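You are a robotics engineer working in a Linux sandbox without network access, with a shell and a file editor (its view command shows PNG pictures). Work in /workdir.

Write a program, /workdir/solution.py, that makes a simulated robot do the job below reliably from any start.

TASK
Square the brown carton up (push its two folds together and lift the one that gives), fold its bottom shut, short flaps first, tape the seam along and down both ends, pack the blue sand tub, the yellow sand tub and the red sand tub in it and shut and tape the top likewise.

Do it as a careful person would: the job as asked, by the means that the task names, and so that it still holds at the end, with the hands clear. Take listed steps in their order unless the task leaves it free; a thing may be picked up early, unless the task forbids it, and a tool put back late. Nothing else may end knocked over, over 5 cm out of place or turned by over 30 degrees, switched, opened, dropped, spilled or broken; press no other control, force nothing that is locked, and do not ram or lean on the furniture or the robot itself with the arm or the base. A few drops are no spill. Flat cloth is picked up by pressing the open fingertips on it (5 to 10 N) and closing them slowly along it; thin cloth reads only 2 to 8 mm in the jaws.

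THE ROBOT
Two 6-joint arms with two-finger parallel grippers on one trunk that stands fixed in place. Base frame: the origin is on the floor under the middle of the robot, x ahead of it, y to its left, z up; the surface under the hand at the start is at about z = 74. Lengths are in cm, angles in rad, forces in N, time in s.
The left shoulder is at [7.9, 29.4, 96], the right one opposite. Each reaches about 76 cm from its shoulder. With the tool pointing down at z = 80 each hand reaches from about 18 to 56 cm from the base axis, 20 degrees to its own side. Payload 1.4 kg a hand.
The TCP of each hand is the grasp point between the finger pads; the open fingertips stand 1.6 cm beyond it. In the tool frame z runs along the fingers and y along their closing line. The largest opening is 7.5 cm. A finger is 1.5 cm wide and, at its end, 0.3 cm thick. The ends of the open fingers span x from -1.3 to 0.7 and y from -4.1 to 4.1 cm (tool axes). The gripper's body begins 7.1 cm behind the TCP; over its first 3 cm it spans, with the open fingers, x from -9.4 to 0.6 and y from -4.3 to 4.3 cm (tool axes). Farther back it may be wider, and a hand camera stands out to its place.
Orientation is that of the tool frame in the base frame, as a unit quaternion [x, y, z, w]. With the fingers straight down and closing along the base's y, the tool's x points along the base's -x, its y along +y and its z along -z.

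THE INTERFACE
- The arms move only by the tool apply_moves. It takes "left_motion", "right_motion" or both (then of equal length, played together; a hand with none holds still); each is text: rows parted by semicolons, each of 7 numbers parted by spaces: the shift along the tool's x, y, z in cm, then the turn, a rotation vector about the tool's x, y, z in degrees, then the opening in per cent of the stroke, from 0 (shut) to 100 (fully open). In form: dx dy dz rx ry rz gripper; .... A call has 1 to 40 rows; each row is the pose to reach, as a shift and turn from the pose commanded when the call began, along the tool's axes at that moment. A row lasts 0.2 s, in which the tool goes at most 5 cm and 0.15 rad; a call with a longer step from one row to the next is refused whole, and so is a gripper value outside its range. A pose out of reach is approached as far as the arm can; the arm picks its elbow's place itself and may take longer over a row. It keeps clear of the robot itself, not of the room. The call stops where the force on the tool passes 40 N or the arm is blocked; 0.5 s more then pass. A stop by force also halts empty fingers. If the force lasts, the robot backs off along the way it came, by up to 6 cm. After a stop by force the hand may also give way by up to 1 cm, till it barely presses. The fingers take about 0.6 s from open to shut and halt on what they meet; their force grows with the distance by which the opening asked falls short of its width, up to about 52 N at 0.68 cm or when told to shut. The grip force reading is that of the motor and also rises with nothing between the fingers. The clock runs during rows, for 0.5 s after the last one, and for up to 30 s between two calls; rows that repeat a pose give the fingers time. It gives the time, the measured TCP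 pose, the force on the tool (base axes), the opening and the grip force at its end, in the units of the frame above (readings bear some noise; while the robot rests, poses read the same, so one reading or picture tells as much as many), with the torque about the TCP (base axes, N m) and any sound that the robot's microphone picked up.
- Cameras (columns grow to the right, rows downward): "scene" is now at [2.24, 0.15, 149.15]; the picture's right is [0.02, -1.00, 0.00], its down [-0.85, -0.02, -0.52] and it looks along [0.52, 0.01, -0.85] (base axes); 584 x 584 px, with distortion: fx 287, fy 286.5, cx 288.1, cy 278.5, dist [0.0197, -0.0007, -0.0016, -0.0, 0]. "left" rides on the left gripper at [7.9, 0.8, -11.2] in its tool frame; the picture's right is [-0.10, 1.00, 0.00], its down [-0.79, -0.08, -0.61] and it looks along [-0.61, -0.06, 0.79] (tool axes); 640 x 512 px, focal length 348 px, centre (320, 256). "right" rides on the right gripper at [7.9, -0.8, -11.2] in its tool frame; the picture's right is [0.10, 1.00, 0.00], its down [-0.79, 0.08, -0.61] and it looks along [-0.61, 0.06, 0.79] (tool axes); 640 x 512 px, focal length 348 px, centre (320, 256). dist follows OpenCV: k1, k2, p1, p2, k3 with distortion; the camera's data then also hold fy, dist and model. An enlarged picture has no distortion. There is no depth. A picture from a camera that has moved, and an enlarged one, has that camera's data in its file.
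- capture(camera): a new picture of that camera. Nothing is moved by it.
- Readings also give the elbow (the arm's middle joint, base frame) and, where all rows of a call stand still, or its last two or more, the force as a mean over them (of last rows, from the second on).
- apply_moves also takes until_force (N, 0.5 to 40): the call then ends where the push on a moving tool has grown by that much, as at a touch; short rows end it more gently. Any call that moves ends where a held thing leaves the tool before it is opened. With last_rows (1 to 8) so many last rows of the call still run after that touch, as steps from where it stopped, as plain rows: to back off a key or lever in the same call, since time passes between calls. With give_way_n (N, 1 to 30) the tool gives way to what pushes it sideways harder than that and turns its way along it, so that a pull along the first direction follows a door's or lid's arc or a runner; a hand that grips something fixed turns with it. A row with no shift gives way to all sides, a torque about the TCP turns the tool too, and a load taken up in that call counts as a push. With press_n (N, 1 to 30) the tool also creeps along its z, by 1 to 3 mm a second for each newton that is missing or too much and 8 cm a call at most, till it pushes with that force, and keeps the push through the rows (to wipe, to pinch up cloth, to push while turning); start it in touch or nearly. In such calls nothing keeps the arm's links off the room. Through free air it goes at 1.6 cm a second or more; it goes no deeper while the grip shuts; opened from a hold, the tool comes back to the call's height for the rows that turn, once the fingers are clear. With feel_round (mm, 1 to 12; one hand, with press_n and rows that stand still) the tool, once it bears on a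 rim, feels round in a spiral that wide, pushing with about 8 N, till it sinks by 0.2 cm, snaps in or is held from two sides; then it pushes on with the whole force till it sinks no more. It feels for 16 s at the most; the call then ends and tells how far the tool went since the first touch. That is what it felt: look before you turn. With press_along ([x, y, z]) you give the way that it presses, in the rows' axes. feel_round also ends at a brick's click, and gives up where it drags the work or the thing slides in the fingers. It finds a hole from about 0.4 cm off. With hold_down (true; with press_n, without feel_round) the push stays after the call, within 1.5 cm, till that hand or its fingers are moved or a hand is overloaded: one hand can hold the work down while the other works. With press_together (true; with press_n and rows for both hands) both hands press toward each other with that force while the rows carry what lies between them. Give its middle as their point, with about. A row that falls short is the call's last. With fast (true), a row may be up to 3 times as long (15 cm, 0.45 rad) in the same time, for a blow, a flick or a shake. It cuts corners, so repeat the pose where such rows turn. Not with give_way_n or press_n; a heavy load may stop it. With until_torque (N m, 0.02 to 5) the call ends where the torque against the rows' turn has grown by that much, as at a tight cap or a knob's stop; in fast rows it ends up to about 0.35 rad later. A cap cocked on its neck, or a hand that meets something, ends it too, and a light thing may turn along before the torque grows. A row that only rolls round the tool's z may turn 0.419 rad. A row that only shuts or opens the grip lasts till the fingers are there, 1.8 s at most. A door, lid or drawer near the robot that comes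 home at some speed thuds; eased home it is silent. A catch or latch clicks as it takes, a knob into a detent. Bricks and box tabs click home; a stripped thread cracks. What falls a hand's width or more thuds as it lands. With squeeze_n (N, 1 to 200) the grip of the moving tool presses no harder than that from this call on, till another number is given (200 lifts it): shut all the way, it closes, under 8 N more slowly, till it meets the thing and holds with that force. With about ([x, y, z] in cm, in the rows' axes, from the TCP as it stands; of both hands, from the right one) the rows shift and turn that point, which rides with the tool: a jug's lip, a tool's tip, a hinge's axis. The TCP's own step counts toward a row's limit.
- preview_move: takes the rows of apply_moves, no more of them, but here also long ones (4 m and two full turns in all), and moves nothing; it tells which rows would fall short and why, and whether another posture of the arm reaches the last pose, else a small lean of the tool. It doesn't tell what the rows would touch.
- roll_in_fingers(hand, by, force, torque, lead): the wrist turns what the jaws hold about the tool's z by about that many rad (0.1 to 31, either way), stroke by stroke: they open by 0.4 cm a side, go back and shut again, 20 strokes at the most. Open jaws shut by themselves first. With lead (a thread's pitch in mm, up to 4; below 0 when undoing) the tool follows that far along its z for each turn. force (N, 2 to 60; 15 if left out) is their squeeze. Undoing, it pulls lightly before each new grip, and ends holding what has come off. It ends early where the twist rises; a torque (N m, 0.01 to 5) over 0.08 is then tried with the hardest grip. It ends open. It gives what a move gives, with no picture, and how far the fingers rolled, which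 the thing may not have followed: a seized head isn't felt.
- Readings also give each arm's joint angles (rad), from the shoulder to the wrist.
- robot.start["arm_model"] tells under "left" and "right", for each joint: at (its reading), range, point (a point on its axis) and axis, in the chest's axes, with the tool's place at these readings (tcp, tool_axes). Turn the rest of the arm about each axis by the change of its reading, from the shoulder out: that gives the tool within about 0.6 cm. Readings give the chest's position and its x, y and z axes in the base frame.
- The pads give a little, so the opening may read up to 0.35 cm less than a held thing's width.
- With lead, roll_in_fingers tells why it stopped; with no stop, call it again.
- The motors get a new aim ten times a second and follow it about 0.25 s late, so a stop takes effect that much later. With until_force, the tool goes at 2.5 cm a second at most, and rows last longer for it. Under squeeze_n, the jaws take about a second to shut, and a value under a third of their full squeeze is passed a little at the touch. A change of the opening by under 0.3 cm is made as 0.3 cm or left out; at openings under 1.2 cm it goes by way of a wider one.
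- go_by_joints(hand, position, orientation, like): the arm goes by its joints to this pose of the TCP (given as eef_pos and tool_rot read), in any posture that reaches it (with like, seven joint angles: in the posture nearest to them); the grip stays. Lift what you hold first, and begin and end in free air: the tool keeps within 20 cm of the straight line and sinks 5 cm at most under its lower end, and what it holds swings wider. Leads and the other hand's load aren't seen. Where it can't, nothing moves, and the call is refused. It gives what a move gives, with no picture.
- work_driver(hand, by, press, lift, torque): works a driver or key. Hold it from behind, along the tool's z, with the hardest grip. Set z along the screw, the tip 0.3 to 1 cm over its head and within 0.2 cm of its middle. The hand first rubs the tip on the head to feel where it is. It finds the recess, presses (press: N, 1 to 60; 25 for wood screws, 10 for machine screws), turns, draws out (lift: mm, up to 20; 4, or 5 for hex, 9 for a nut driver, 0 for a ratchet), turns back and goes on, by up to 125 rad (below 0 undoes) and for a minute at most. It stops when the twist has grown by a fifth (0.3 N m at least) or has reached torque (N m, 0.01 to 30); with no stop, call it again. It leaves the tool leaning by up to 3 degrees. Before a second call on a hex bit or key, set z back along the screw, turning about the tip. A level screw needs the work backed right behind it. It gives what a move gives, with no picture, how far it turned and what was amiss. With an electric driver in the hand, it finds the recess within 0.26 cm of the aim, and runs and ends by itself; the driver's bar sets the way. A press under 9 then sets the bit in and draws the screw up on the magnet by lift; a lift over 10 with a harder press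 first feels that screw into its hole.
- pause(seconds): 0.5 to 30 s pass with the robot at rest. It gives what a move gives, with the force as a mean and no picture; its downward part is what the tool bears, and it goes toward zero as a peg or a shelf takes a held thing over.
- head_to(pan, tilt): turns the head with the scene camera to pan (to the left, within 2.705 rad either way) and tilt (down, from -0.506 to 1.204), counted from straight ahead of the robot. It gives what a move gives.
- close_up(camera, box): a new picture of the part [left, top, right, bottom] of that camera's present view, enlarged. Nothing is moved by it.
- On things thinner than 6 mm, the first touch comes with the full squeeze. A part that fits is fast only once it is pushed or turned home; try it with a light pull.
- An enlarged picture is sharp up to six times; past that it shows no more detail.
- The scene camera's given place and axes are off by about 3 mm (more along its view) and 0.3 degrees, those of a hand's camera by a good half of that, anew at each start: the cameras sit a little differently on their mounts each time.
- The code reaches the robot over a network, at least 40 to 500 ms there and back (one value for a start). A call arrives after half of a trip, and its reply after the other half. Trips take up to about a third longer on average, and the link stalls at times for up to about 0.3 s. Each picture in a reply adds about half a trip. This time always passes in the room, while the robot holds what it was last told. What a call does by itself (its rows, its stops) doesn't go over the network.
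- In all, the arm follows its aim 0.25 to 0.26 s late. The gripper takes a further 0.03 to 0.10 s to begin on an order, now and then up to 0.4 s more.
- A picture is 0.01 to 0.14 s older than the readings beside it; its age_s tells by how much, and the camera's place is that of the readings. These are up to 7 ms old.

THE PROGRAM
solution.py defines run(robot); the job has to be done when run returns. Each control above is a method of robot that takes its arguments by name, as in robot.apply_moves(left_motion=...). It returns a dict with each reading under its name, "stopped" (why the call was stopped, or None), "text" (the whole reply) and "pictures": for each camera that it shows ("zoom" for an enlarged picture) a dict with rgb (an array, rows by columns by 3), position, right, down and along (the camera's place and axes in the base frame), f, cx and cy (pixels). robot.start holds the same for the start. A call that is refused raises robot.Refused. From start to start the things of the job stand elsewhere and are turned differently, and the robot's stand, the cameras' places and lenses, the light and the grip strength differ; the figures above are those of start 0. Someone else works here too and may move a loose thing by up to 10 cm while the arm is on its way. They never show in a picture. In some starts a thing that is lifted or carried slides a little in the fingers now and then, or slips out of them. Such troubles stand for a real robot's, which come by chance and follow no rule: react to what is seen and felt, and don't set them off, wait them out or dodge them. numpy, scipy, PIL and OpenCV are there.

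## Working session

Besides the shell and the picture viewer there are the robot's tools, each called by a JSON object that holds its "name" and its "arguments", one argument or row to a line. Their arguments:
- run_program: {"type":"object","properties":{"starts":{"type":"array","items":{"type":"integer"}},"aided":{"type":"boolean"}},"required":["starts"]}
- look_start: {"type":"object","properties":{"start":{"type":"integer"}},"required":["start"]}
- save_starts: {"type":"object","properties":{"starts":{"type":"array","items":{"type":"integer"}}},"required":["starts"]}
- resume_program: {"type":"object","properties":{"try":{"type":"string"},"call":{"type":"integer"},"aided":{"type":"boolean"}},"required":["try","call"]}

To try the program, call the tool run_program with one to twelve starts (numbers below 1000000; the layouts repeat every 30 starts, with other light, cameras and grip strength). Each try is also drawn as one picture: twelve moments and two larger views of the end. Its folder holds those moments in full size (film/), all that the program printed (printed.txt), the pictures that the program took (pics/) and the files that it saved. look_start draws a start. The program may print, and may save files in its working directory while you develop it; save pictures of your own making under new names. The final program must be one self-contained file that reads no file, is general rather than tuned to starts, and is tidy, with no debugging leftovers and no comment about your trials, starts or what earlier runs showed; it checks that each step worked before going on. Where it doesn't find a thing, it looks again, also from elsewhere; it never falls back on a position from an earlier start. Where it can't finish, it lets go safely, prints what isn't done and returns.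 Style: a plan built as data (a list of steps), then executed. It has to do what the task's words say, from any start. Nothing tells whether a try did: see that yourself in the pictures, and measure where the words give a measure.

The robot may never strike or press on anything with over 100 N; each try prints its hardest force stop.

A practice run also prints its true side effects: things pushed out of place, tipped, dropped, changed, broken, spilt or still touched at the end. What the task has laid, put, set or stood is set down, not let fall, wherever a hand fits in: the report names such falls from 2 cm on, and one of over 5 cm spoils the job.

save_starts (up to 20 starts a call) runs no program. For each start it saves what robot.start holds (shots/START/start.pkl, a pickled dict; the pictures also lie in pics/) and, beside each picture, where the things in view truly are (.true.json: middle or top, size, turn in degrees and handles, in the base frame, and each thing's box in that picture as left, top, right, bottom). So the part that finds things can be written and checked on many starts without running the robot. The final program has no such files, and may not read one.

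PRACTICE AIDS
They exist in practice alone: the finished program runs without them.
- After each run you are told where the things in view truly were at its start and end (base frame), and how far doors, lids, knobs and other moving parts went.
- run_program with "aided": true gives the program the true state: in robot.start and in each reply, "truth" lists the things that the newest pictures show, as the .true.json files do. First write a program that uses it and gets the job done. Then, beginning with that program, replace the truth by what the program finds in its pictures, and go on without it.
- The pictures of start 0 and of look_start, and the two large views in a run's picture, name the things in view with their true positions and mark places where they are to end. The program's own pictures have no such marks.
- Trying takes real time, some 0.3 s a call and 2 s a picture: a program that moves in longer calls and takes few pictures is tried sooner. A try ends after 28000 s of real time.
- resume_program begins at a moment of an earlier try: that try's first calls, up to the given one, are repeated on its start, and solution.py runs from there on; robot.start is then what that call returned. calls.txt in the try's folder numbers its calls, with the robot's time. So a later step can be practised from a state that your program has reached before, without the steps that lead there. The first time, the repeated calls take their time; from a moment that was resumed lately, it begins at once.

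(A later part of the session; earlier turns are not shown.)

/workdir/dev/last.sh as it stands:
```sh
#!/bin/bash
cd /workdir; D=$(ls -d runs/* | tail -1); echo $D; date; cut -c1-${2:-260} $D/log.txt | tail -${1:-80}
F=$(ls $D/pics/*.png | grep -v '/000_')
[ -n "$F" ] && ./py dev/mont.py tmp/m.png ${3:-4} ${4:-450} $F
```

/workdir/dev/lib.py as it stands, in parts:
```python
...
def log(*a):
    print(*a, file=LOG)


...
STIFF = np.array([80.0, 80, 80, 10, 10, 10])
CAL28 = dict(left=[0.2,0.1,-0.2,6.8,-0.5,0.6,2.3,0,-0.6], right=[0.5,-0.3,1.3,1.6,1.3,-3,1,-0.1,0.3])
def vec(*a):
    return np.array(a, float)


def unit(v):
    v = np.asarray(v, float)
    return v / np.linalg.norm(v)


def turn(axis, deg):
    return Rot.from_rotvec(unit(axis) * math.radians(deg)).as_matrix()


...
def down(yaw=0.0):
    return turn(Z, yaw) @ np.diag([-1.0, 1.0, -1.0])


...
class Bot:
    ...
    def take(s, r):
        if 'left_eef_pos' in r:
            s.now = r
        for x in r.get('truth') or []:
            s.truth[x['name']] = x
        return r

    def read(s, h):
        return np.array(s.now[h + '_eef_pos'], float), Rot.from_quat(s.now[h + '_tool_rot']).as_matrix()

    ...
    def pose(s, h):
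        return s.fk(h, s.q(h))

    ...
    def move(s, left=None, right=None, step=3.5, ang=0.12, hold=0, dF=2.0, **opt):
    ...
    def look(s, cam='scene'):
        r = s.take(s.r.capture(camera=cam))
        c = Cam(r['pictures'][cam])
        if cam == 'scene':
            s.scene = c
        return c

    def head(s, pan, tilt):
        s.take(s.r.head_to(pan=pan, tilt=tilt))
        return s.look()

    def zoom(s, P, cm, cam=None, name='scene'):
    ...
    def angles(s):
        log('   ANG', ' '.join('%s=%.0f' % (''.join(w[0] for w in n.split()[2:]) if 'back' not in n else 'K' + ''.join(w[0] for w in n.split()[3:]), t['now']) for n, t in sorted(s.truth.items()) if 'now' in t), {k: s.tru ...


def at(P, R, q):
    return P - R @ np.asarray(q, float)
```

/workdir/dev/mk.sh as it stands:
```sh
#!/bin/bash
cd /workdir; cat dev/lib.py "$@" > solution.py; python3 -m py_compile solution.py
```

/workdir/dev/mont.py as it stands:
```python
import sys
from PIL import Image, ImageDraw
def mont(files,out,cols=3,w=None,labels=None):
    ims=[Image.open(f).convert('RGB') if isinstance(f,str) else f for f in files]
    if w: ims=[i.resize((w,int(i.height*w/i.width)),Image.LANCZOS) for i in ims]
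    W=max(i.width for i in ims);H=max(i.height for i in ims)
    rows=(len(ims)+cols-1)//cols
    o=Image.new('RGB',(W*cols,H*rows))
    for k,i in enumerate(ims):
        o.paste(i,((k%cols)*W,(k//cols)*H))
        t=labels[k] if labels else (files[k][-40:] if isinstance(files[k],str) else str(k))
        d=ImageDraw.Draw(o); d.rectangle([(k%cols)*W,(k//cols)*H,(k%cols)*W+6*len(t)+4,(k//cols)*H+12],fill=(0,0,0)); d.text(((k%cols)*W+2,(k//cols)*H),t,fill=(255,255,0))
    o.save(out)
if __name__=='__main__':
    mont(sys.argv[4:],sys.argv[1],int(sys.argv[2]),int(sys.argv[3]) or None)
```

View /workdir/runs/011_start28/pics/007_right.png

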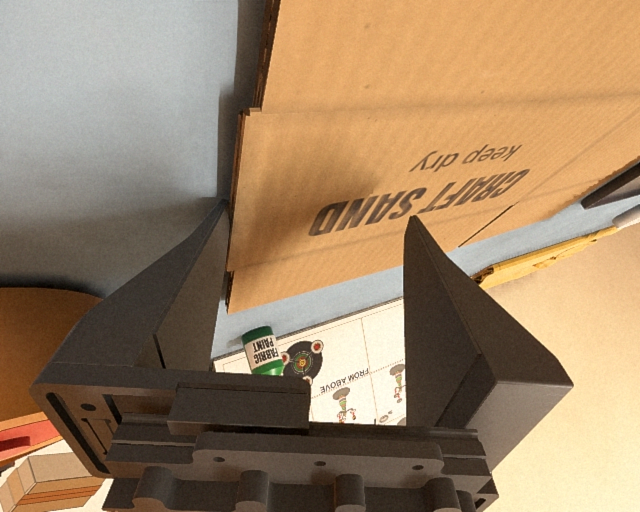

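View /workdir/runs/011_start28/pics/011_zoom.png

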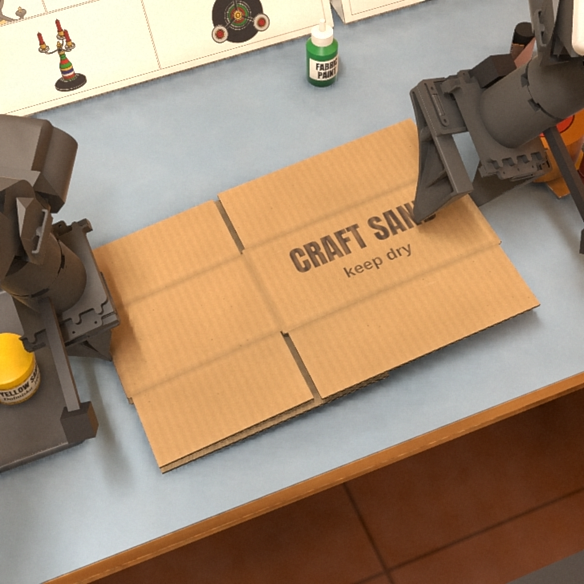

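```bash
cd /workdir
cat > tmp/e.py <<'E'
def run(robot):
    b = Bot(robot, CAL28)
    t = b.truth['brown carton left wall']
    w = -unit(vec(*t['axis'][:2], 0)); u = np.cross(w, Z); O = vec(*t['centre'][:2], 74) + 3.45 * u
    yaw = math.degrees(math.atan2(w[1], w[0]))
    RL = turn(u, 40) @ down(yaw - 90); RR = turn(u, 25) @ turn(w, 30) @ down(yaw)
    tipL = vec(-0.3, 0, 1.6); tipR = vec(0, -3.75, 1.6)
    b.head(-0.4, 1.0)
    PL = O + 1.5 * u - 14.5 * w; PR = O + 27.5 * u
    b.move(left=(at(PL + 10 * Z, RL, tipL), RL, 0), right=(at(PR + 8 * Z, RR, tipR), RR, 100))
    b.move(left=(at(PL - 0.5 * Z, RL, tipL), RL), right=(at(PR - 0.3 * Z, RR, tipR), RR), step=1.5)
    p, R = b.pose('left'); z0 = (p + R @ tipL)[2] - 74; log('table', z0)
    b.move(left=(at(PL + (z0 + 0.7) * Z, RL, tipL), RL), step=1.5)
    b.look('left')
    PL = PL + 2.8 * w
    b.move(left=(at(PL + (z0 + 0.6) * Z, RL, tipL), RL), step=0.7); b.angles()
    b.move(left=(at(PL + (z0 + 0.3) * Z, RL, tipL), RL, 0, -6 * Z)); b.angles()
    b.look('left')
    PR = O + 24.5 * u
    b.move(right=(at(PR + 0.0 * Z, RR, tipR), RR), step=0.7)
    b.angles()
    C = O + 11 * u + 0.2 * Z
    Q = vec(0, -3.75, 1)
    def arc(a, r=13.8):
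        return (at(C + r * (math.cos(math.radians(a)) * u + math.sin(math.radians(a)) * Z), RR, Q), RR)
    a0 = 0
    for a1 in (10, 20, 45, 70, 90):
        b.move(right=[arc(a) for a in np.arange(a0 + 5, a1 + 1, 5)], step=1.0)
        a0 = a1
        b.angles()
        if a1 in (20, 90):
            b.zoom(O + 7 * u, 28); b.angles()
    b.move(right=[arc(80, 15), arc(70, 17), arc(60, 20)], step=1.5)
    b.zoom(O + 7 * u, 28); b.angles()
    b.take(robot.pause(seconds=10)); b.angles()
E
dev/mk.sh tmp/e.py
```

```text
(no output)
```

{"name": "run_program", "arguments": {
  "starts": [28],
  "aided": true
}}

```text
start 28: the program ran to its end; ended at 41 s after 20 calls; force stops 0; side effects: sand carton front bottom is still touched; picture: runs/014_start28/film.png
truly, at the start (base frame, cm): brown carton middle [51.5, -16.0, 74.2], turned -90.0 degrees; blue sand tub middle [49.5, 13.7, 76.5], turned -109.0 degrees; brown carton inside top [47.0, -16.0, 81.8], turned -90.0 degrees; yellow sand tub middle [52.3, 4.3, 76.5], turned -71.0 degrees; red sand tub middle [58.5, 12.0, 76.5], turned -102.0 degrees; brown carton left bottom flap middle [43.0, -12.5, 74.8], turned to 0.0 degrees (shut 90.0, open 0.0); brown carton front bottom flap middle [42.6, -16.0, 74.2], turned to 0.0 degrees (shut 90.0, open 0.0); brown carton back bottom flap middle [42.6, -31.0, 75.1], turned to 0.0 degrees (shut 90.0, open 0.0); brown carton left wall middle [51.5, -12.5, 74.8], turned to 2.0 degrees (shut 90.0, open 0.0); brown carton back wall middle [51.5, -31.0, 75.1], turned to 178.0 degrees (shut 90.0, open 0.0); brown carton left top flap middle [60.0, -12.5, 74.8], turned to 0.0 degrees (shut 90.0, open 0.0); brown carton front top flap middle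 [60.4, -16.0, 74.2], turned to 0.0 degrees (shut 90.0, open 0.0); folded yellow t-shirt middle [51.8, 35.8, 77.1], turned -89.0 degrees; folded yellow t-shirt middle [52.9, 35.1, 75.0], turned -91.0 degrees; brown carton back top flap middle [60.4, -31.0, 75.1], turned to 0.0 degrees (shut 90.0, open 0.0); order tray middle [53.5, 9.0, 74.6], turned -90.0 degrees
truly, at the end (base frame, cm): brown carton middle [52.1, -15.6, 74.2], turned -90.0 degrees; blue sand tub middle [49.5, 13.7, 76.5], turned -109.0 degrees; brown carton inside top [47.7, -15.6, 81.8], turned -90.0 degrees; yellow sand tub middle [52.3, 4.3, 76.5], turned -71.0 degrees; red sand tub middle [58.5, 12.0, 76.5], turned -102.0 degrees; brown carton front bottom flap middle [43.2, -15.6, 74.2], turned to -0.0 degrees (shut 90.0, open 0.0); brown carton left bottom flap middle [43.7, -12.1, 74.8], turned to 0.1 degrees (shut 90.0, open 0.0); brown carton left wall middle [52.1, -12.1, 74.8], turned to 2.0 degrees (shut 90.0, open 0.0); brown carton back bottom flap middle [43.2, -30.6, 75.1], turned to 0.0 degrees (shut 90.0, open 0.0); brown carton back wall middle [52.1, -30.6, 75.1], turned to 178.0 degrees (shut 90.0, open 0.0); brown carton back top flap middle [61.0, -30.6, 75.1], turned to 0.0 degrees (shut 90.0, open 0.0); brown carton front top flap middle [61.0, -15.7, 74.2], turned to 0.0 degrees (shut 90.0, open 0.0); brown carton left top flap middle [60.6, -12.1, 74.8], turned to 0.0 degrees (shut 90.0, open 0.0); red tape gun middle [56.0, -54.0, 76.9], turned 5.0 degrees; order tray middle [53.5, 9.0, 74.6], turned -90.0 degrees; green fabric paint middle [78.0, -37.0, 77.9], turned -90.0 degrees
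truly, parts that move: brown carton left bottom flap turns from 90 (shut) to 0 (open) degrees: 0 at the start, 0 to 0.1 on the way, 0.1 at the end; brown carton front bottom flap turns from 90 (shut) to 0 (open) degrees: 0 at the start, 0 to 0 on the way, -0 at the end; brown carton back bottom flap turns from 90 (shut) to 0 (open) degrees: 0 at the start, 0 to 0 on the way, 0 at the end; brown carton left wall turns from 90 (shut) to 0 (open) degrees: 2 at the start, 2 to 5.7 on the way, 2 at the end; brown carton back wall turns from 90 (shut) to 0 (open) degrees: 178 at the start, 174.3 to 178 on the way, 178 at the end; brown carton left top flap turns from 90 (shut) to 0 (open) degrees: 0 at the start, 0 to 0 on the way, 0 at the end; brown carton front top flap turns from 90 (shut) to 0 (open) degrees: 0 at the start, 0 to 0 on the way, 0 at the end; brown carton back top flap turns from 90 (shut) to 0 (open) degrees: 0 at the start, 0 to 0 on the way, 0 at the end
```

```bash
cd /workdir && dev/last.sh 120 200 3 500
```

```text
runs/014_start28
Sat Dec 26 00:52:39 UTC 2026
t6 l goal [ 36.  -17.2  85.2] err [ 0.1 -0.1  0.1] [-0. -0.  0.] F [-2.  9.  1.] w 0.0
t6 r goal [ 50.1 -41.   85. ] err [-0.  -0.   0.1] [-0. -0. -0.] F [-8.  5.  0.] w 7.5
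t8 l goal [ 36.  -17.2  74.7] err [0.1 0.1 1. ] [-0. -0.  0.] F [-1.  1.  2.] w 0.0
t8 r goal [ 50.1 -41.   76.7] err [ 0.1 -0.1  0.8] [-0. -0.  0.] F [-3.  2.  4.] w 7.5
table 0.537092871518837
t10 l goal [ 36.  -17.2  76.5] err [-0.   0.2 -0.3] [0. 0. 0.] F [-0. -0. -2.] w 0.0
t12 l goal [ 38.8 -17.2  76.4] err [-0.2 -0.4  0.2] [-0. -0. -0.] F [-3.  8.  2.] w 0.0
   ANG Kbf=0 Ktf=0 Kw=178 fbf=0 ftf=0 lbf=0 ltf=0 lw=2 {'centre': [52.1, -16.0, 74.2], 'yaw': -91.0, 'tilt': 0}
t13 l goal [ 38.8 -17.2  76.1] err [-0.5 -0.4 -0.1] [-1.  1. -0.] F [  2. -10.   5.] w 0.0
   ANG Kbf=0 Ktf=0 Kw=178 fbf=-0 ftf=0 lbf=0 ltf=0 lw=2 {'centre': [52.1, -16.0, 74.2], 'yaw': -91.0, 'tilt': 0}
t16 r goal [ 50.1 -38.   77. ] err [ 0.6 -1.4  0.4] [-2. -1. -1.] F [ 1. -2.  5.] w 7.5
   ANG Kbf=0 Ktf=0 Kw=178 fbf=-0 ftf=0 lbf=0 ltf=0 lw=2 {'centre': [52.1, -15.9, 74.2], 'yaw': -91.0, 'tilt': 0}
t17 r goal [ 50.3 -37.8  79.1] err [ 0.4 -1.5 -0.5] [-3. -1. -1.] F [-0. -3. -1.] w 7.5
   ANG Kbf=0 Ktf=0 Kw=174 fbf=-0 ftf=0 lbf=0 ltf=0 lw=6 {'centre': [52.1, -15.8, 74.2], 'yaw': -91.0, 'tilt': 0}
t19 r goal [ 50.3 -37.2  81.4] err [-0.2 -0.4 -0.5] [-1.  0. -0.] F [ 0.  0. -3.] w 7.5
   ANG Kbf=0 Ktf=0 Kw=178 fbf=-0 ftf=0 lbf=0 ltf=0 lw=2 {'centre': [52.1, -15.6, 74.2], 'yaw': -90.0, 'tilt': 0}
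   ANG Kbf=0 Ktf=0 Kw=178 fbf=-0 ftf=0 lbf=0 ltf=0 lw=2 {'centre': [52.1, -15.6, 74.2], 'yaw': -90.0, 'tilt': 0}
t22 r goal [ 50.3 -34.   86.4] err [ 0.  -0.1 -0.3] [ 0. -0.  0.] F [ 1. -1. -1.] w 7.5
   ANG Kbf=0 Ktf=0 Kw=178 fbf=-0 ftf=0 lbf=0 ltf=0 lw=2 {'centre': [52.1, -15.6, 74.2], 'yaw': -90.0, 'tilt': 0}
t24 r goal [ 50.3 -28.9  89.7] err [ 0.   0.  -0.1] [0. 0. 0.] F [ 1. -1. -2.] w 7.5
   ANG Kbf=0 Ktf=0 Kw=178 fbf=-0 ftf=0 lbf=0 ltf=0 lw=2 {'centre': [52.1, -15.6, 74.2], 'yaw': -90.0, 'tilt': 0}
t27 r goal [ 50.3 -24.2  90.5] err [-0.  -0.1 -0.2] [ 0.  0. -0.] F [ 2. -0.  0.] w 7.5
   ANG Kbf=0 Ktf=0 Kw=178 fbf=-0 ftf=0 lbf=0 ltf=0 lw=2 {'centre': [52.1, -15.6, 74.2], 'yaw': -90.0, 'tilt': 0}
   ANG Kbf=0 Ktf=0 Kw=178 fbf=-0 ftf=0 lbf=0 ltf=0 lw=2 {'centre': [52.1, -15.6, 74.2], 'yaw': -90.0, 'tilt': 0}
t30 r goal [ 50.3 -34.2  94. ] err [-0. -0.  0.] [-0. -0. -0.] F [-0. -0.  0.] w 7.5
   ANG Kbf=0 Ktf=0 Kw=178 fbf=-0 ftf=0 lbf=0 ltf=0 lw=2 {'centre': [52.1, -15.6, 74.2], 'yaw': -90.0, 'tilt': 0}
   ANG Kbf=0 Ktf=0 Kw=178 fbf=-0 ftf=0 lbf=0 ltf=0 lw=2 {'centre': [52.1, -15.6, 74.2], 'yaw': -90.0, 'tilt': 0}
```

View /workdir/tmp/m.png

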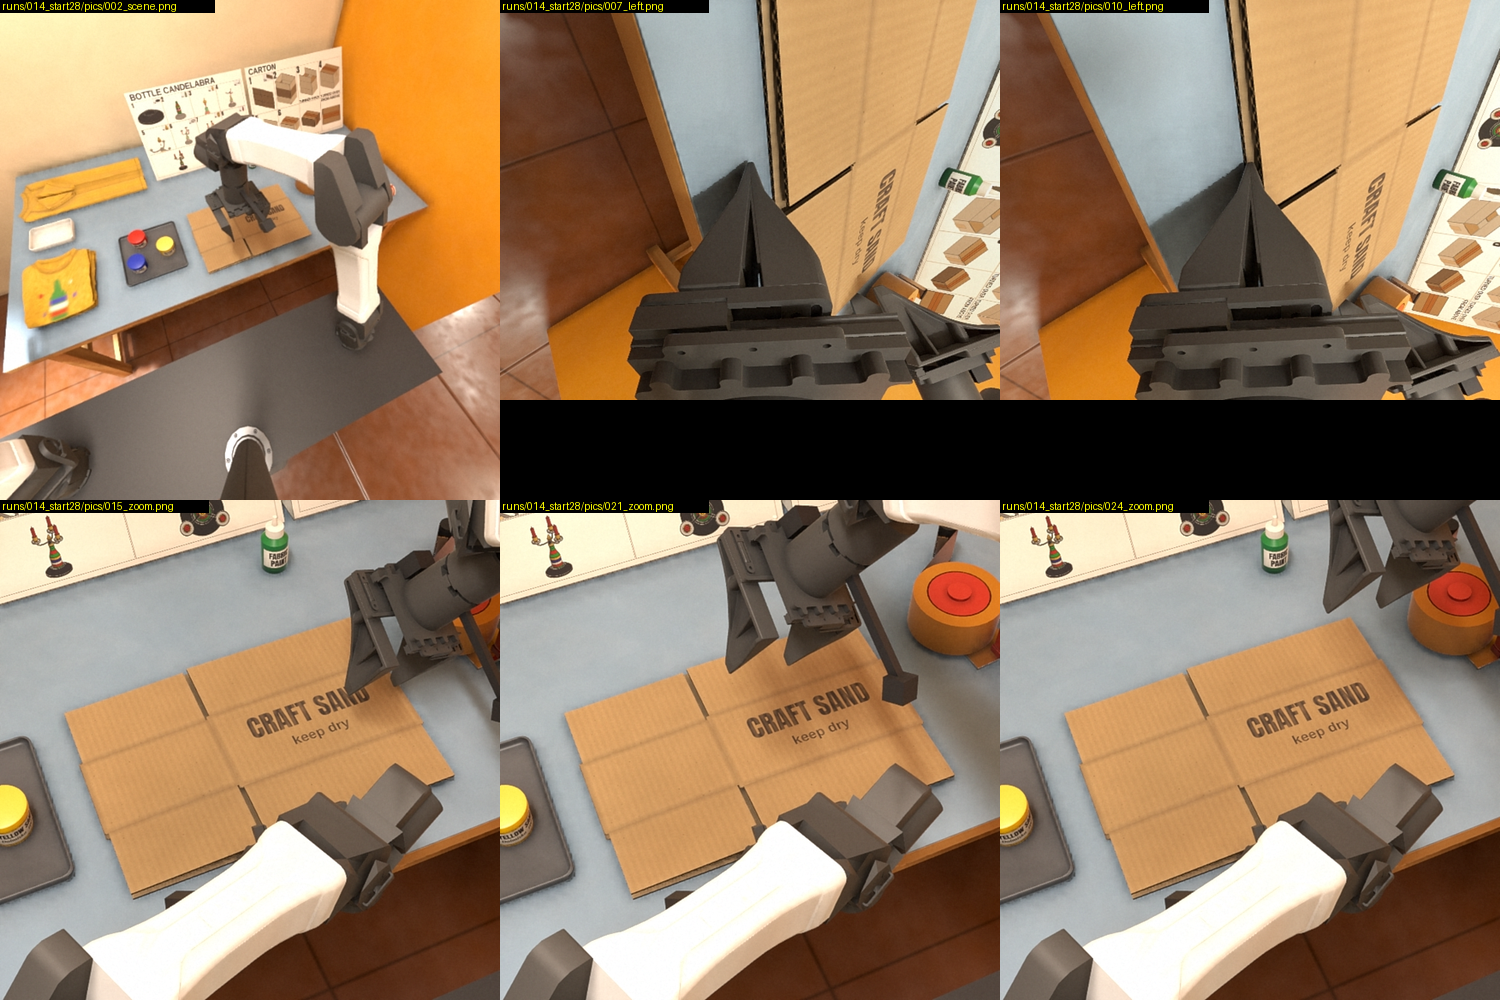

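```bash
cd /workdir && python3 - <<'E'
s=open('tmp/e.py').read()
s=s.replace("RR = turn(u, 25) @ turn(w, 30) @ down(yaw)","RR = turn(w, 40) @ turn(u, 15) @ down(yaw)")
s=s.replace("PR = O + 27.5 * u","PR = O + 27.2 * u - 3 * w").replace("PR = O + 24.5 * u","PR = O + 25.5 * u - 3 * w")
s=s.replace("-6 * Z","-10 * Z")
s=s.replace("""    b.move(right=(at(PR + 0.0 * Z, RR, tipR), RR), step=0.7)
""","""    b.move(right=(at(PR + 0.3 * Z, RR, tipR), RR, 100, -4 * u), step=0.7)
    b.look('right')
""")
s=s.replace("C = O + 11 * u + 0.2 * Z","C = O + 11 * u + 0.5 * Z - 3 * w")
s=s.replace("""r=13.8):
        return (at(C + r * (math.cos(math.radians(a)) * u + math.sin(math.radians(a)) * Z), RR, Q), RR)""","""r=14.8, F=4):
        d = math.cos(math.radians(a)) * u + math.sin(math.radians(a)) * Z
        return (at(C + r * d, RR, Q), RR, 100, -F * d * max(0, 1 - a / 90))""")
s=s.replace("(10, 20, 45, 70, 90)","(5, 10, 15, 20, 30, 45, 60, 75, 90)")
s=s.replace("    b.look('left')\n","")
s=s.replace("[arc(80, 15), arc(70, 17), arc(60, 20)]","[arc(80, 15, 0), arc(70, 15.5, 0), arc(60, 16, 0), arc(50, 17, 0), arc(40, 20, 0)]")
open('tmp/e.py','w').write(s)
s=open('dev/lib.py').read()
s=s.replace("'%s=%.0f' % (''.join","'%s=%.1f' % (''.join")
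open('dev/lib.py','w').write(s)
E
dev/mk.sh tmp/e.py
```

```text
(no output)
```

{"name": "run_program", "arguments": {
  "starts": [28],
  "aided": true
}}

```text
start 28: the program ran to its end; ended at 45 s after 23 calls; force stops 0; side effects: sand carton front bottom is still touched; picture: runs/015_start28/film.png
truly, at the start (base frame, cm): brown carton middle [51.5, -16.0, 74.2], turned -90.0 degrees; blue sand tub middle [49.5, 13.7, 76.5], turned -109.0 degrees; brown carton inside top [47.0, -16.0, 81.8], turned -90.0 degrees; yellow sand tub middle [52.3, 4.3, 76.5], turned -71.0 degrees; red sand tub middle [58.5, 12.0, 76.5], turned -102.0 degrees; brown carton left bottom flap middle [43.0, -12.5, 74.8], turned to 0.0 degrees (shut 90.0, open 0.0); brown carton front bottom flap middle [42.6, -16.0, 74.2], turned to 0.0 degrees (shut 90.0, open 0.0); brown carton back bottom flap middle [42.6, -31.0, 75.1], turned to 0.0 degrees (shut 90.0, open 0.0); brown carton left wall middle [51.5, -12.5, 74.8], turned to 2.0 degrees (shut 90.0, open 0.0); brown carton back wall middle [51.5, -31.0, 75.1], turned to 178.0 degrees (shut 90.0, open 0.0); brown carton left top flap middle [60.0, -12.5, 74.8], turned to 0.0 degrees (shut 90.0, open 0.0); brown carton front top flap middle [60.4, -16.0, 74.2], turned to 0.0 degrees (shut 90.0, open 0.0); folded yellow t-shirt middle [51.8, 35.8, 77.1], turned -89.0 degrees; folded yellow t-shirt middle [52.9, 35.1, 75.0], turned -91.0 degrees; brown carton back top flap middle [60.4, -31.0, 75.1], turned to 0.0 degrees (shut 90.0, open 0.0); order tray middle [53.5, 9.0, 74.6], turned -90.0 degrees
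truly, at the end (base frame, cm): brown carton middle [52.2, -15.8, 74.2], turned -91.0 degrees; blue sand tub middle [49.5, 13.7, 76.5], turned -109.0 degrees; brown carton inside top [47.7, -15.7, 81.9], turned -91.0 degrees; yellow sand tub middle [52.3, 4.3, 76.5], turned -71.0 degrees; red sand tub middle [58.5, 12.0, 76.5], turned -102.0 degrees; brown carton front bottom flap middle [43.3, -15.6, 74.2], turned to -0.1 degrees (shut 90.0, open 0.0); brown carton left bottom flap middle [43.8, -10.9, 78.5], turned to 0.0 degrees (shut 90.0, open 0.0); brown carton back wall middle [52.0, -28.4, 82.5], turned to 147.9 degrees (shut 90.0, open 0.0); brown carton right wall middle [51.9, -33.2, 78.2], turned to 32.1 degrees (shut 90.0, open 0.0); brown carton back bottom flap middle [43.1, -28.3, 82.5], turned to 0.0 degrees (shut 90.0, open 0.0); brown carton right bottom flap middle [43.4, -33.0, 78.2], turned to -0.0 degrees (shut 90.0, open 0.0); brown carton left wall middle [52.3, -11.0, 78.5], turned to 32.1 degrees (shut 90.0, open 0.0); brown carton right top flap middle [60.4, -33.3, 78.2], turned to -0.0 degrees (shut 90.0, open 0.0); brown carton back top flap middle [60.8, -28.6, 82.5], turned to 0.0 degrees (shut 90.0, open 0.0); red tape gun middle [56.0, -53.9, 76.9], turned 5.0 degrees; brown carton front top flap middle [61.1, -15.9, 74.2], turned to 0.0 degrees (shut 90.0, open 0.0)
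truly, parts that move: brown carton left bottom flap turns from 90 (shut) to 0 (open) degrees: 0 at the start, 0 to 0 on the way, 0 at the end; brown carton front bottom flap turns from 90 (shut) to 0 (open) degrees: 0 at the start, -0.1 to 0.1 on the way, -0.1 at the end; brown carton back bottom flap turns from 90 (shut) to 0 (open) degrees: 0 at the start, 0 to 0 on the way, 0 at the end; brown carton left wall turns from 90 (shut) to 0 (open) degrees: 2 at the start, 2 to 88.9 on the way, 32.1 at the end; brown carton back wall turns from 90 (shut) to 0 (open) degrees: 178 at the start, 91.1 to 178 on the way, 147.9 at the end; brown carton left top flap turns from 90 (shut) to 0 (open) degrees: 0 at the start, 0 to 0 on the way, 0 at the end; brown carton front top flap turns from 90 (shut) to 0 (open) degrees: 0 at the start, 0 to 0 on the way, 0 at the end; brown carton back top flap turns from 90 (shut) to 0 (open) degrees: 0 at the start, 0 to 0 on the way, 0 at the end
```

```bash
cd /workdir && dev/last.sh 120 200 3 500 | sed 's/Kbf.*lw/lw/'
```

```text
runs/015_start28
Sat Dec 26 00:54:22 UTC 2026
t6 l goal [ 36.  -17.2  85.2] err [ 0.1 -0.1  0.2] [-0.  0.  0.] F [-2.  7.  1.] w 0.0
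t6 r goal [ 48.1 -41.3  85.6] err [ 0.1 -0.1  0.1] [-0.  0.  0.] F [-8.  6.  0.] w 7.5
t8 l goal [ 36.  -17.2  74.7] err [ 0.1 -0.   1. ] [-0. -0.  0.] F [-3.  6.  3.] w 0.0
t8 r goal [ 48.1 -41.3  77.3] err [ 0.1 -0.   0.8] [-0. -0.  0.] F [-2.  2.  4.] w 7.48
table 0.5237332736950009
t10 l goal [ 36.  -17.2  76.4] err [ 0.1  0.2 -0.2] [ 0. -0.  0.] F [-1.  3. -1.] w 0.0
t11 l goal [ 38.8 -17.2  76.3] err [-0.2 -0.3  0.2] [-0.  0. -0.] F [-4. 11.  2.] w 0.0
   ANG lw=2.0 {'centre': [52.1, -16.0, 74.2], 'yaw': -92.0, 'tilt': 0}
t13 l goal [ 38.8 -17.2  76. ] err [-0.5 -0.3 -0.4] [-1.  1. -0.] F [-1. -2. 10.] w 0.0
   ANG lw=2.0 {'centre': [52.1, -16.0, 74.2], 'yaw': -92.0, 'tilt': 0}
t15 r goal [ 48.1 -39.6  77.9] err [0.2 0.  0.3] [ 1. -1. -0.] F [ 5. -8. -1.] w 7.5
   ANG lw=3.0 rbf=-0.0 rtf=-0.0 rw=3.0 {'centre': [52.2, -15.8, 74.2], 'yaw': -91.0, 'tilt': 0}
t17 r goal [ 48.2 -39.4  78.9] err [ 0.1 -0.  -0.6] [-0. -0. -0.] F [ 0. -2. -2.] w 7.5
   ANG lw=3.8 rbf=-0.0 rtf=-0.0 rw=3.8 {'centre': [52.2, -15.8, 74.2], 'yaw': -91.0, 'tilt': 0}
t18 r goal [ 48.2 -39.3  80.2] err [ 0.1 -0.1 -0.8] [-0. -0.  0.] F [-0. -3. -2.] w 7.5
   ANG lw=7.6 rbf=-0.0 rtf=-0.0 rw=7.6 {'centre': [52.2, -15.8, 74.2], 'yaw': -91.0, 'tilt': 0}
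t19 r goal [ 48.2 -39.   81.5] err [ 0.1 -0.2 -1. ] [-1.  0.  0.] F [ 8. -8. -4.] w 7.5
   ANG lw=11.6 rbf=-0.0 rtf=-0.0 rw=11.6 {'centre': [52.2, -15.8, 74.2], 'yaw': -91.0, 'tilt': 0}
t20 r goal [ 48.2 -38.6  82.7] err [ 0.  -0.4 -1.1] [-1.  0.  0.] F [ 7. -7. -4.] w 7.5
   ANG lw=15.0 rbf=-0.0 rtf=-0.0 rw=15.0 {'centre': [52.2, -15.8, 74.6], 'yaw': -91.0, 'tilt': 2}
   ANG lw=15.0 rbf=-0.0 rtf=-0.0 rw=15.0 {'centre': [52.2, -15.8, 74.6], 'yaw': -91.0, 'tilt': 2}
t22 r goal [ 48.2 -37.5  85.1] err [-0.  -0.6 -1.1] [-2. -0.  0.] F [ 2. -4. -2.] w 7.5
   ANG lw=24.6 rbf=-0.0 rtf=-0.0 rw=24.6 {'centre': [52.2, -15.8, 74.6], 'yaw': -91.0, 'tilt': 2}
t24 r goal [ 48.2 -35.2  88.1] err [ 0.2 -0.8 -1. ] [-2. -0.  0.] F [ 6. -6. -1.] w 7.5
   ANG lw=40.4 rbf=-0.0 rtf=-0.0 rw=40.4 {'centre': [52.2, -15.8, 74.2], 'yaw': -91.0, 'tilt': 0}
t26 r goal [ 48.2 -32.1  90.5] err [ 0.4 -1.2 -0.9] [-2. -1. -0.] F [ 1. -4. -1.] w 7.5
   ANG lw=54.8 rbf=-0.0 rtf=-0.0 rw=54.8 {'centre': [52.2, -15.8, 74.2], 'yaw': -91.0, 'tilt': 0}
t28 r goal [ 48.2 -28.5  91.9] err [ 0.4 -1.  -0.7] [-2. -1. -0.] F [ 4. -3.  1.] w 7.5
   ANG lw=71.7 rbf=-0.0 rtf=-0.0 rw=71.7 {'centre': [52.2, -15.8, 74.2], 'yaw': -91.0, 'tilt': 0}
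t30 r goal [ 48.2 -24.7  92.5] err [ 0.4 -0.8 -0.3] [-2. -1. -1.] F [ 9. -4.  0.] w 7.5
   ANG lw=88.8 rbf=-0.0 rtf=-0.0 rw=88.8 {'centre': [52.2, -15.8, 74.2], 'yaw': -91.0, 'tilt': 0}
   ANG lw=88.9 rbf=-0.0 rtf=-0.0 rw=88.9 {'centre': [52.2, -15.8, 74.2], 'yaw': -91.0, 'tilt': 0}
t34 r goal [ 48.2 -40.   90.5] err [0.  0.1 0.1] [-0. -0.  0.] F [ 1. -1.  0.] w 7.5
   ANG lw=32.1 rbf=-0.0 rtf=-0.0 rw=32.1 {'centre': [52.2, -15.8, 74.2], 'yaw': -91.0, 'tilt': 0}
   ANG lw=32.1 rbf=-0.0 rtf=-0.0 rw=32.1 {'centre': [52.2, -15.8, 74.2], 'yaw': -91.0, 'tilt': 0}
```

View /workdir/tmp/m.png

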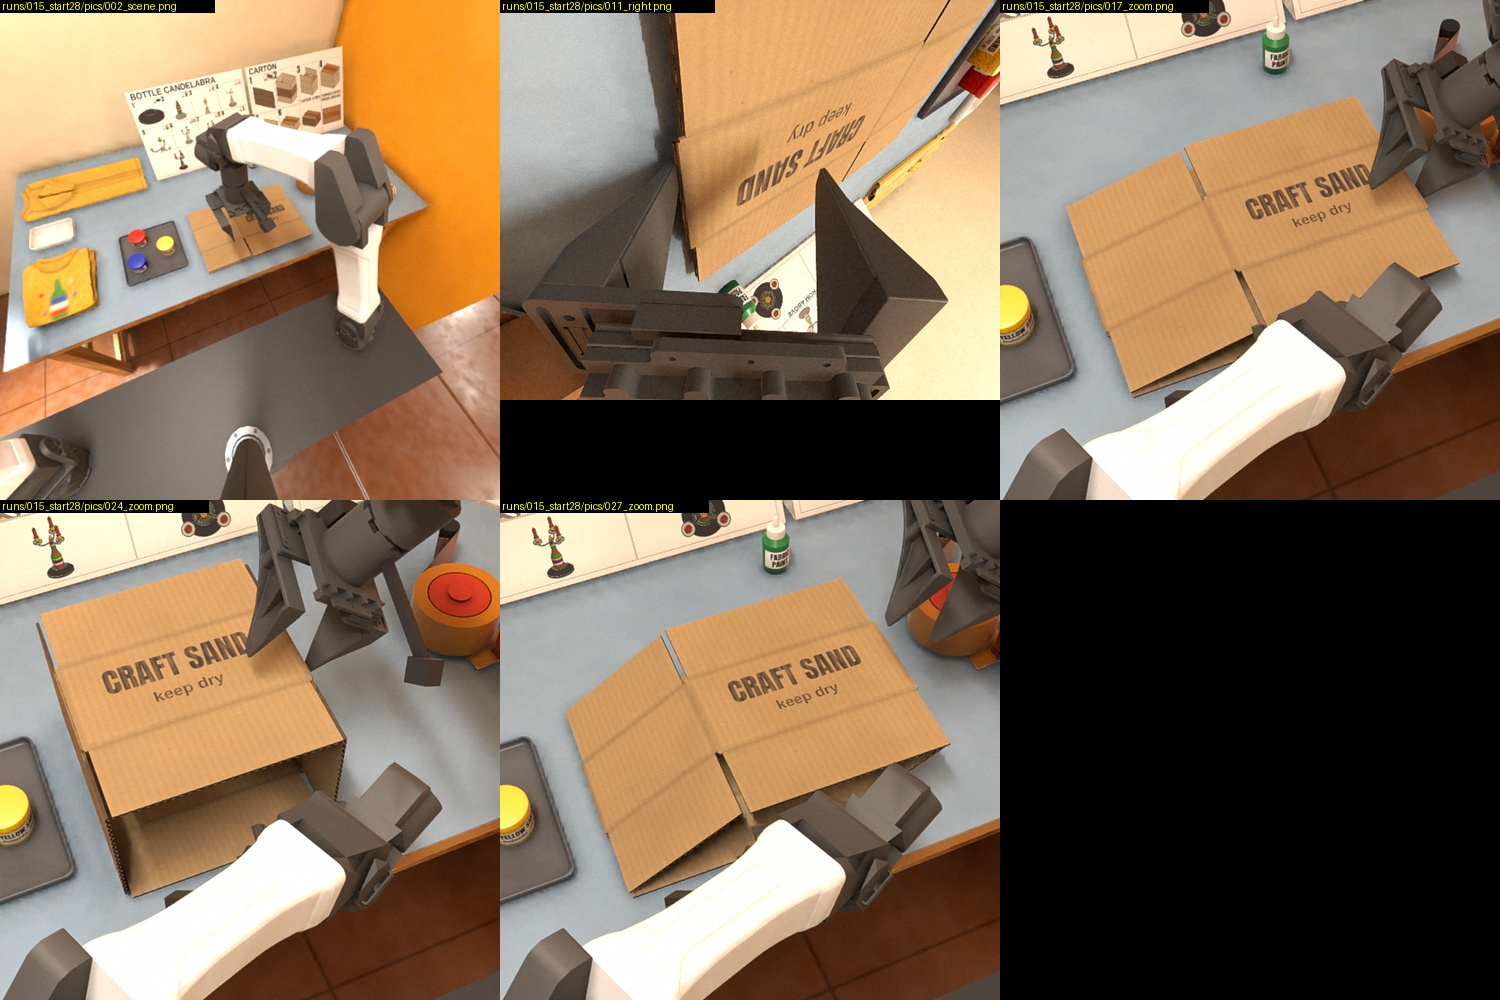

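```bash
cd /workdir
cat runs/015_start28/calls.txt | cut -c1-100 | tail -8
cat > tmp/e.py <<'E'
def run(robot):
    b = Bot(robot, CAL28)
    w = unit(vec(1, -0.017, 0)); u = np.cross(w, Z); O = vec(52.2, -15.8, 74); yaw = -1
    RR = turn(w, 40) @ turn(u, 15) @ down(yaw)
    C = O + 11 * u + 0.5 * Z - 3 * w
    Q = vec(0, -3.75, 1.4)
    def arc(a, r=13.5, off=0.0):
        d = math.cos(math.radians(a)) * u + math.sin(math.radians(a)) * Z
        return (at(C + r * d + off * np.cross(w, d), RR, Q), RR, 100)
    b.take(robot.pause(seconds=20))
    b.move(right=[arc(a, 14.5) for a in range(85, 29, -5)], step=1.5); b.angles()
    for top in (110, 125, 140, 148):
        now = int(b.truth['brown carton left wall']['now'])
        b.move(right=[arc(a) for a in np.linspace(now - 5, top, 14)], step=1.5); b.angles()
        if top == 148: b.look()
        b.move(right=[arc(a) for a in np.linspace(top, top - 75, 14)], step=1.5); b.angles()
    b.look()
E
dev/mk.sh tmp/e.py
```

```text
16 24.3 s apply_moves
17 26.3 s apply_moves
18 28.2 s apply_moves
19 30.2 s apply_moves
20 30.5 s close_up
21 33.8 s apply_moves
22 34.0 s close_up
23 44.9 s pause
```

{"name": "resume_program", "arguments": {
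  "try": "015_start28",
  "call": 20,
  "aided": true
}}

```text
start 28: the program ran to its end; ended at 85 s after 12 calls; force stops 0; side effects: none; picture: runs/016_start28/film.png
truly, at the start (base frame, cm): brown carton middle [51.5, -16.0, 74.2], turned -90.0 degrees; blue sand tub middle [49.5, 13.7, 76.5], turned -109.0 degrees; brown carton inside top [47.0, -16.0, 81.8], turned -90.0 degrees; yellow sand tub middle [52.3, 4.3, 76.5], turned -71.0 degrees; red sand tub middle [58.5, 12.0, 76.5], turned -102.0 degrees; brown carton left bottom flap middle [43.0, -12.5, 74.8], turned to 0.0 degrees (shut 90.0, open 0.0); brown carton front bottom flap middle [42.6, -16.0, 74.2], turned to 0.0 degrees (shut 90.0, open 0.0); brown carton back bottom flap middle [42.6, -31.0, 75.1], turned to 0.0 degrees (shut 90.0, open 0.0); brown carton left wall middle [51.5, -12.5, 74.8], turned to 2.0 degrees (shut 90.0, open 0.0); brown carton back wall middle [51.5, -31.0, 75.1], turned to 178.0 degrees (shut 90.0, open 0.0); brown carton left top flap middle [60.0, -12.5, 74.8], turned to 0.0 degrees (shut 90.0, open 0.0); brown carton front top flap middle [60.4, -16.0, 74.2], turned to 0.0 degrees (shut 90.0, open 0.0); folded yellow t-shirt middle [51.8, 35.8, 77.1], turned -89.0 degrees; folded yellow t-shirt middle [52.9, 35.1, 75.0], turned -91.0 degrees; brown carton back top flap middle [60.4, -31.0, 75.1], turned to 0.0 degrees (shut 90.0, open 0.0); order tray middle [53.5, 9.0, 74.6], turned -90.0 degrees
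truly, at the end (base frame, cm): brown carton middle [53.1, -12.8, 74.2], turned -91.0 degrees; blue sand tub middle [49.5, 13.7, 76.5], turned -109.0 degrees; yellow sand tub middle [52.4, 5.5, 76.5], turned -69.0 degrees; red sand tub middle [58.5, 12.0, 76.5], turned -102.0 degrees; brown carton front bottom flap middle [44.2, -12.7, 74.2], turned to 0.2 degrees (shut 90.0, open 0.0); brown carton right bottom flap middle [44.5, -24.2, 81.8], turned to -0.0 degrees (shut 90.0, open 0.0); brown carton right wall middle [53.0, -24.3, 81.9], turned to 87.5 degrees (shut 90.0, open 0.0); brown carton back bottom flap middle [44.2, -13.3, 89.5], turned to 0.0 degrees (shut 90.0, open 0.0); brown carton back wall middle [53.1, -13.4, 89.5], turned to 92.5 degrees (shut 90.0, open 0.0); brown carton right top flap middle [61.5, -24.4, 81.8], turned to -0.0 degrees (shut 90.0, open 0.0); brown carton left bottom flap middle [44.7, -1.8, 81.9], turned to 0.0 degrees (shut 90.0, open 0.0); brown carton back top flap middle [62.0, -13.5, 89.5], turned to 0.0 degrees (shut 90.0, open 0.0); brown carton left wall middle [53.2, -1.9, 81.9], turned to 87.5 degrees (shut 90.0, open 0.0); brown carton front top flap middle [62.0, -12.9, 74.2], turned to 0.1 degrees (shut 90.0, open 0.0); brown carton left top flap middle [61.7, -2.0, 81.9], turned to 0.3 degrees (shut 90.0, open 0.0); order tray middle [53.5, 9.0, 74.6], turned -90.0 degrees
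truly, parts that move: brown carton left bottom flap turns from 90 (shut) to 0 (open) degrees: 0 at the start, 0 to 0 on the way, 0 at the end; brown carton front bottom flap turns from 90 (shut) to 0 (open) degrees: 0 at the start, -0.1 to 0.2 on the way, 0.2 at the end; brown carton back bottom flap turns from 90 (shut) to 0 (open) degrees: 0 at the start, 0 to 0 on the way, 0 at the end; brown carton left wall turns from 90 (shut) to 0 (open) degrees: 2 at the start, 2 to 135 on the way, 87.5 at the end; brown carton back wall turns from 90 (shut) to 0 (open) degrees: 178 at the start, 45 to 178 on the way, 92.5 at the end; brown carton left top flap turns from 90 (shut) to 0 (open) degrees: 0 at the start, 0 to 0.3 on the way, 0.3 at the end; brown carton front top flap turns from 90 (shut) to 0 (open) degrees: 0 at the start, 0 to 0.1 on the way, 0.1 at the end; brown carton back top flap turns from 90 (shut) to 0 (open) degrees: 0 at the start, 0 to 0 on the way, 0 at the end
```

```bash
cd /workdir && dev/last.sh 120 200 3 500 | sed 's/Kbf.*lw/lw/'
```

```text
runs/016_start28
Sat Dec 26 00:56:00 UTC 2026
t54 r goal [ 48.5 -37.3  85.2] err [-0.5  1.2  0.2] [1. 1. 1.] F [0. 0. 0.] w 7.5
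   ANG lw=40.9 rbf=-0.0 rtf=-0.0 rw=40.9 {'centre': [52.2, -15.7, 74.2], 'yaw': -91.0, 'tilt': 0}
t58 r goal [ 48.8 -20.1  90.6] err [-0.3  0.4  0.4] [1. 1. 0.] F [ 1. -3. -0.] w 7.5
   ANG lw=113.7 rbf=-0.0 rtf=-0.0 rw=113.7 {'centre': [52.2, -15.7, 74.2], 'yaw': -91.0, 'tilt': 0}
t62 r goal [ 48.5 -35.8  85.7] err [-0.7  1.1  0.1] [2. 1. 1.] F [-2.  0.  2.] w 7.5
   ANG lw=52.7 rbf=-0.0 rtf=-0.0 rw=52.7 {'centre': [52.2, -15.7, 74.2], 'yaw': -91.0, 'tilt': 0}
t66 r goal [ 48.8 -17.   89. ] err [-0.5  0.3  0.4] [ 1.  0. -0.] F [ 3. -1.  1.] w 7.5
   ANG lw=128.1 rbf=-0.0 rtf=-0.0 rw=128.1 {'centre': [52.2, -15.7, 74.2], 'yaw': -91.0, 'tilt': 0}
t69 r goal [ 48.5 -33.4  88.3] err [-0.5  1.   0.2] [1. 1. 1.] F [-2.  1.  1.] w 7.5
   ANG lw=68.0 rbf=-0.0 rtf=-0.0 rw=68.0 {'centre': [52.2, -15.7, 74.2], 'yaw': -91.0, 'tilt': 0}
t73 r goal [ 48.9 -14.4  86.6] err [-0.3 -0.4  1.9] [ 1.  1. -1.] F [ 4. -7.  8.] w 7.5
   ANG lw=135.0 rbf=-0.0 rtf=-0.0 rw=135.0 {'centre': [52.3, -15.6, 74.2], 'yaw': -91.0, 'tilt': 0}
t77 r goal [ 48.6 -30.4  90.2] err [-0.6  1.1  0.1] [1. 1. 1.] F [-6.  4. -0.] w 7.5
   ANG lw=81.3 rbf=-0.0 rtf=-0.0 rw=81.3 {'centre': [52.3, -15.6, 74.2], 'yaw': -91.0, 'tilt': 0}
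t80 r goal [ 48.9 -13.3  85.1] err [0.4 0.6 3.3] [ 3. -2. -0.] F [-2. -3.  7.] w 7.48
   ANG lw=135.0 rbf=-0.0 rtf=-0.0 rw=135.0 {'centre': [53.3, -13.0, 74.2], 'yaw': -89.0, 'tilt': 0}
t84 r goal [ 48.6 -28.7  90.9] err [-0.4  0.9  0.4] [1. 1. 1.] F [-4.  2.  1.] w 7.5
   ANG lw=87.5 rbf=-0.0 rtf=-0.0 rw=87.5 {'centre': [53.1, -12.8, 74.2], 'yaw': -91.0, 'tilt': 0}
```

```bash
cd /workdir
for d in runs/00[1-6]*; do echo $d $(ls $d/pics/*.png | wc -l) $(ls $d/pics/*.png | xargs -n1 basename | tr '\n' ' ' | cut -c1-400); done; ls tmp/*.png; grep -n "gun\|RG\|down(" runs/006*/solution.py | tail -20
```

```text
runs/002_start1 3 000_left.png 000_right.png 000_scene.png
runs/004_start0 12 000_left.png 000_right.png 000_scene.png 006_scene.png 007_zoom.png 008_zoom.png 009_zoom.png 010_zoom.png 012_right.png 014_right.png 017_right.png 020_right.png
runs/005_start0 22 000_left.png 000_right.png 000_scene.png 003_scene.png 005_zoom.png 008_zoom.png 009_zoom.png 012_zoom.png 013_zoom.png 014_right.png 016_scene.png 019_right.png 021_right.png 025_right.png 026_scene.png 030_scene.png 031_zoom.png 033_zoom.png 035_zoom.png 038_zoom.png 039_scene.png 040_right.png
runs/006_start28 11 000_left.png 000_right.png 000_scene.png 002_scene.png 006_scene.png 007_zoom.png 009_right.png 011_zoom.png 015_zoom.png 019_zoom.png 021_zoom.png
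tmp/m.png
tmp/m2.png
28:def down(yaw=0.0):
209:    RL = turn(w, -35) @ down(yaw); RR = turn(w, 35) @ down(yaw)
```

```bash
cd /workdir && P=runs/005_start0/pics; ./py dev/mont.py tmp/m.png 3 560 $P/005_zoom.png $P/014_right.png $P/019_right.png $P/033_zoom.png $P/035_zoom.png $P/040_right.png
```

```text
(no output)
```

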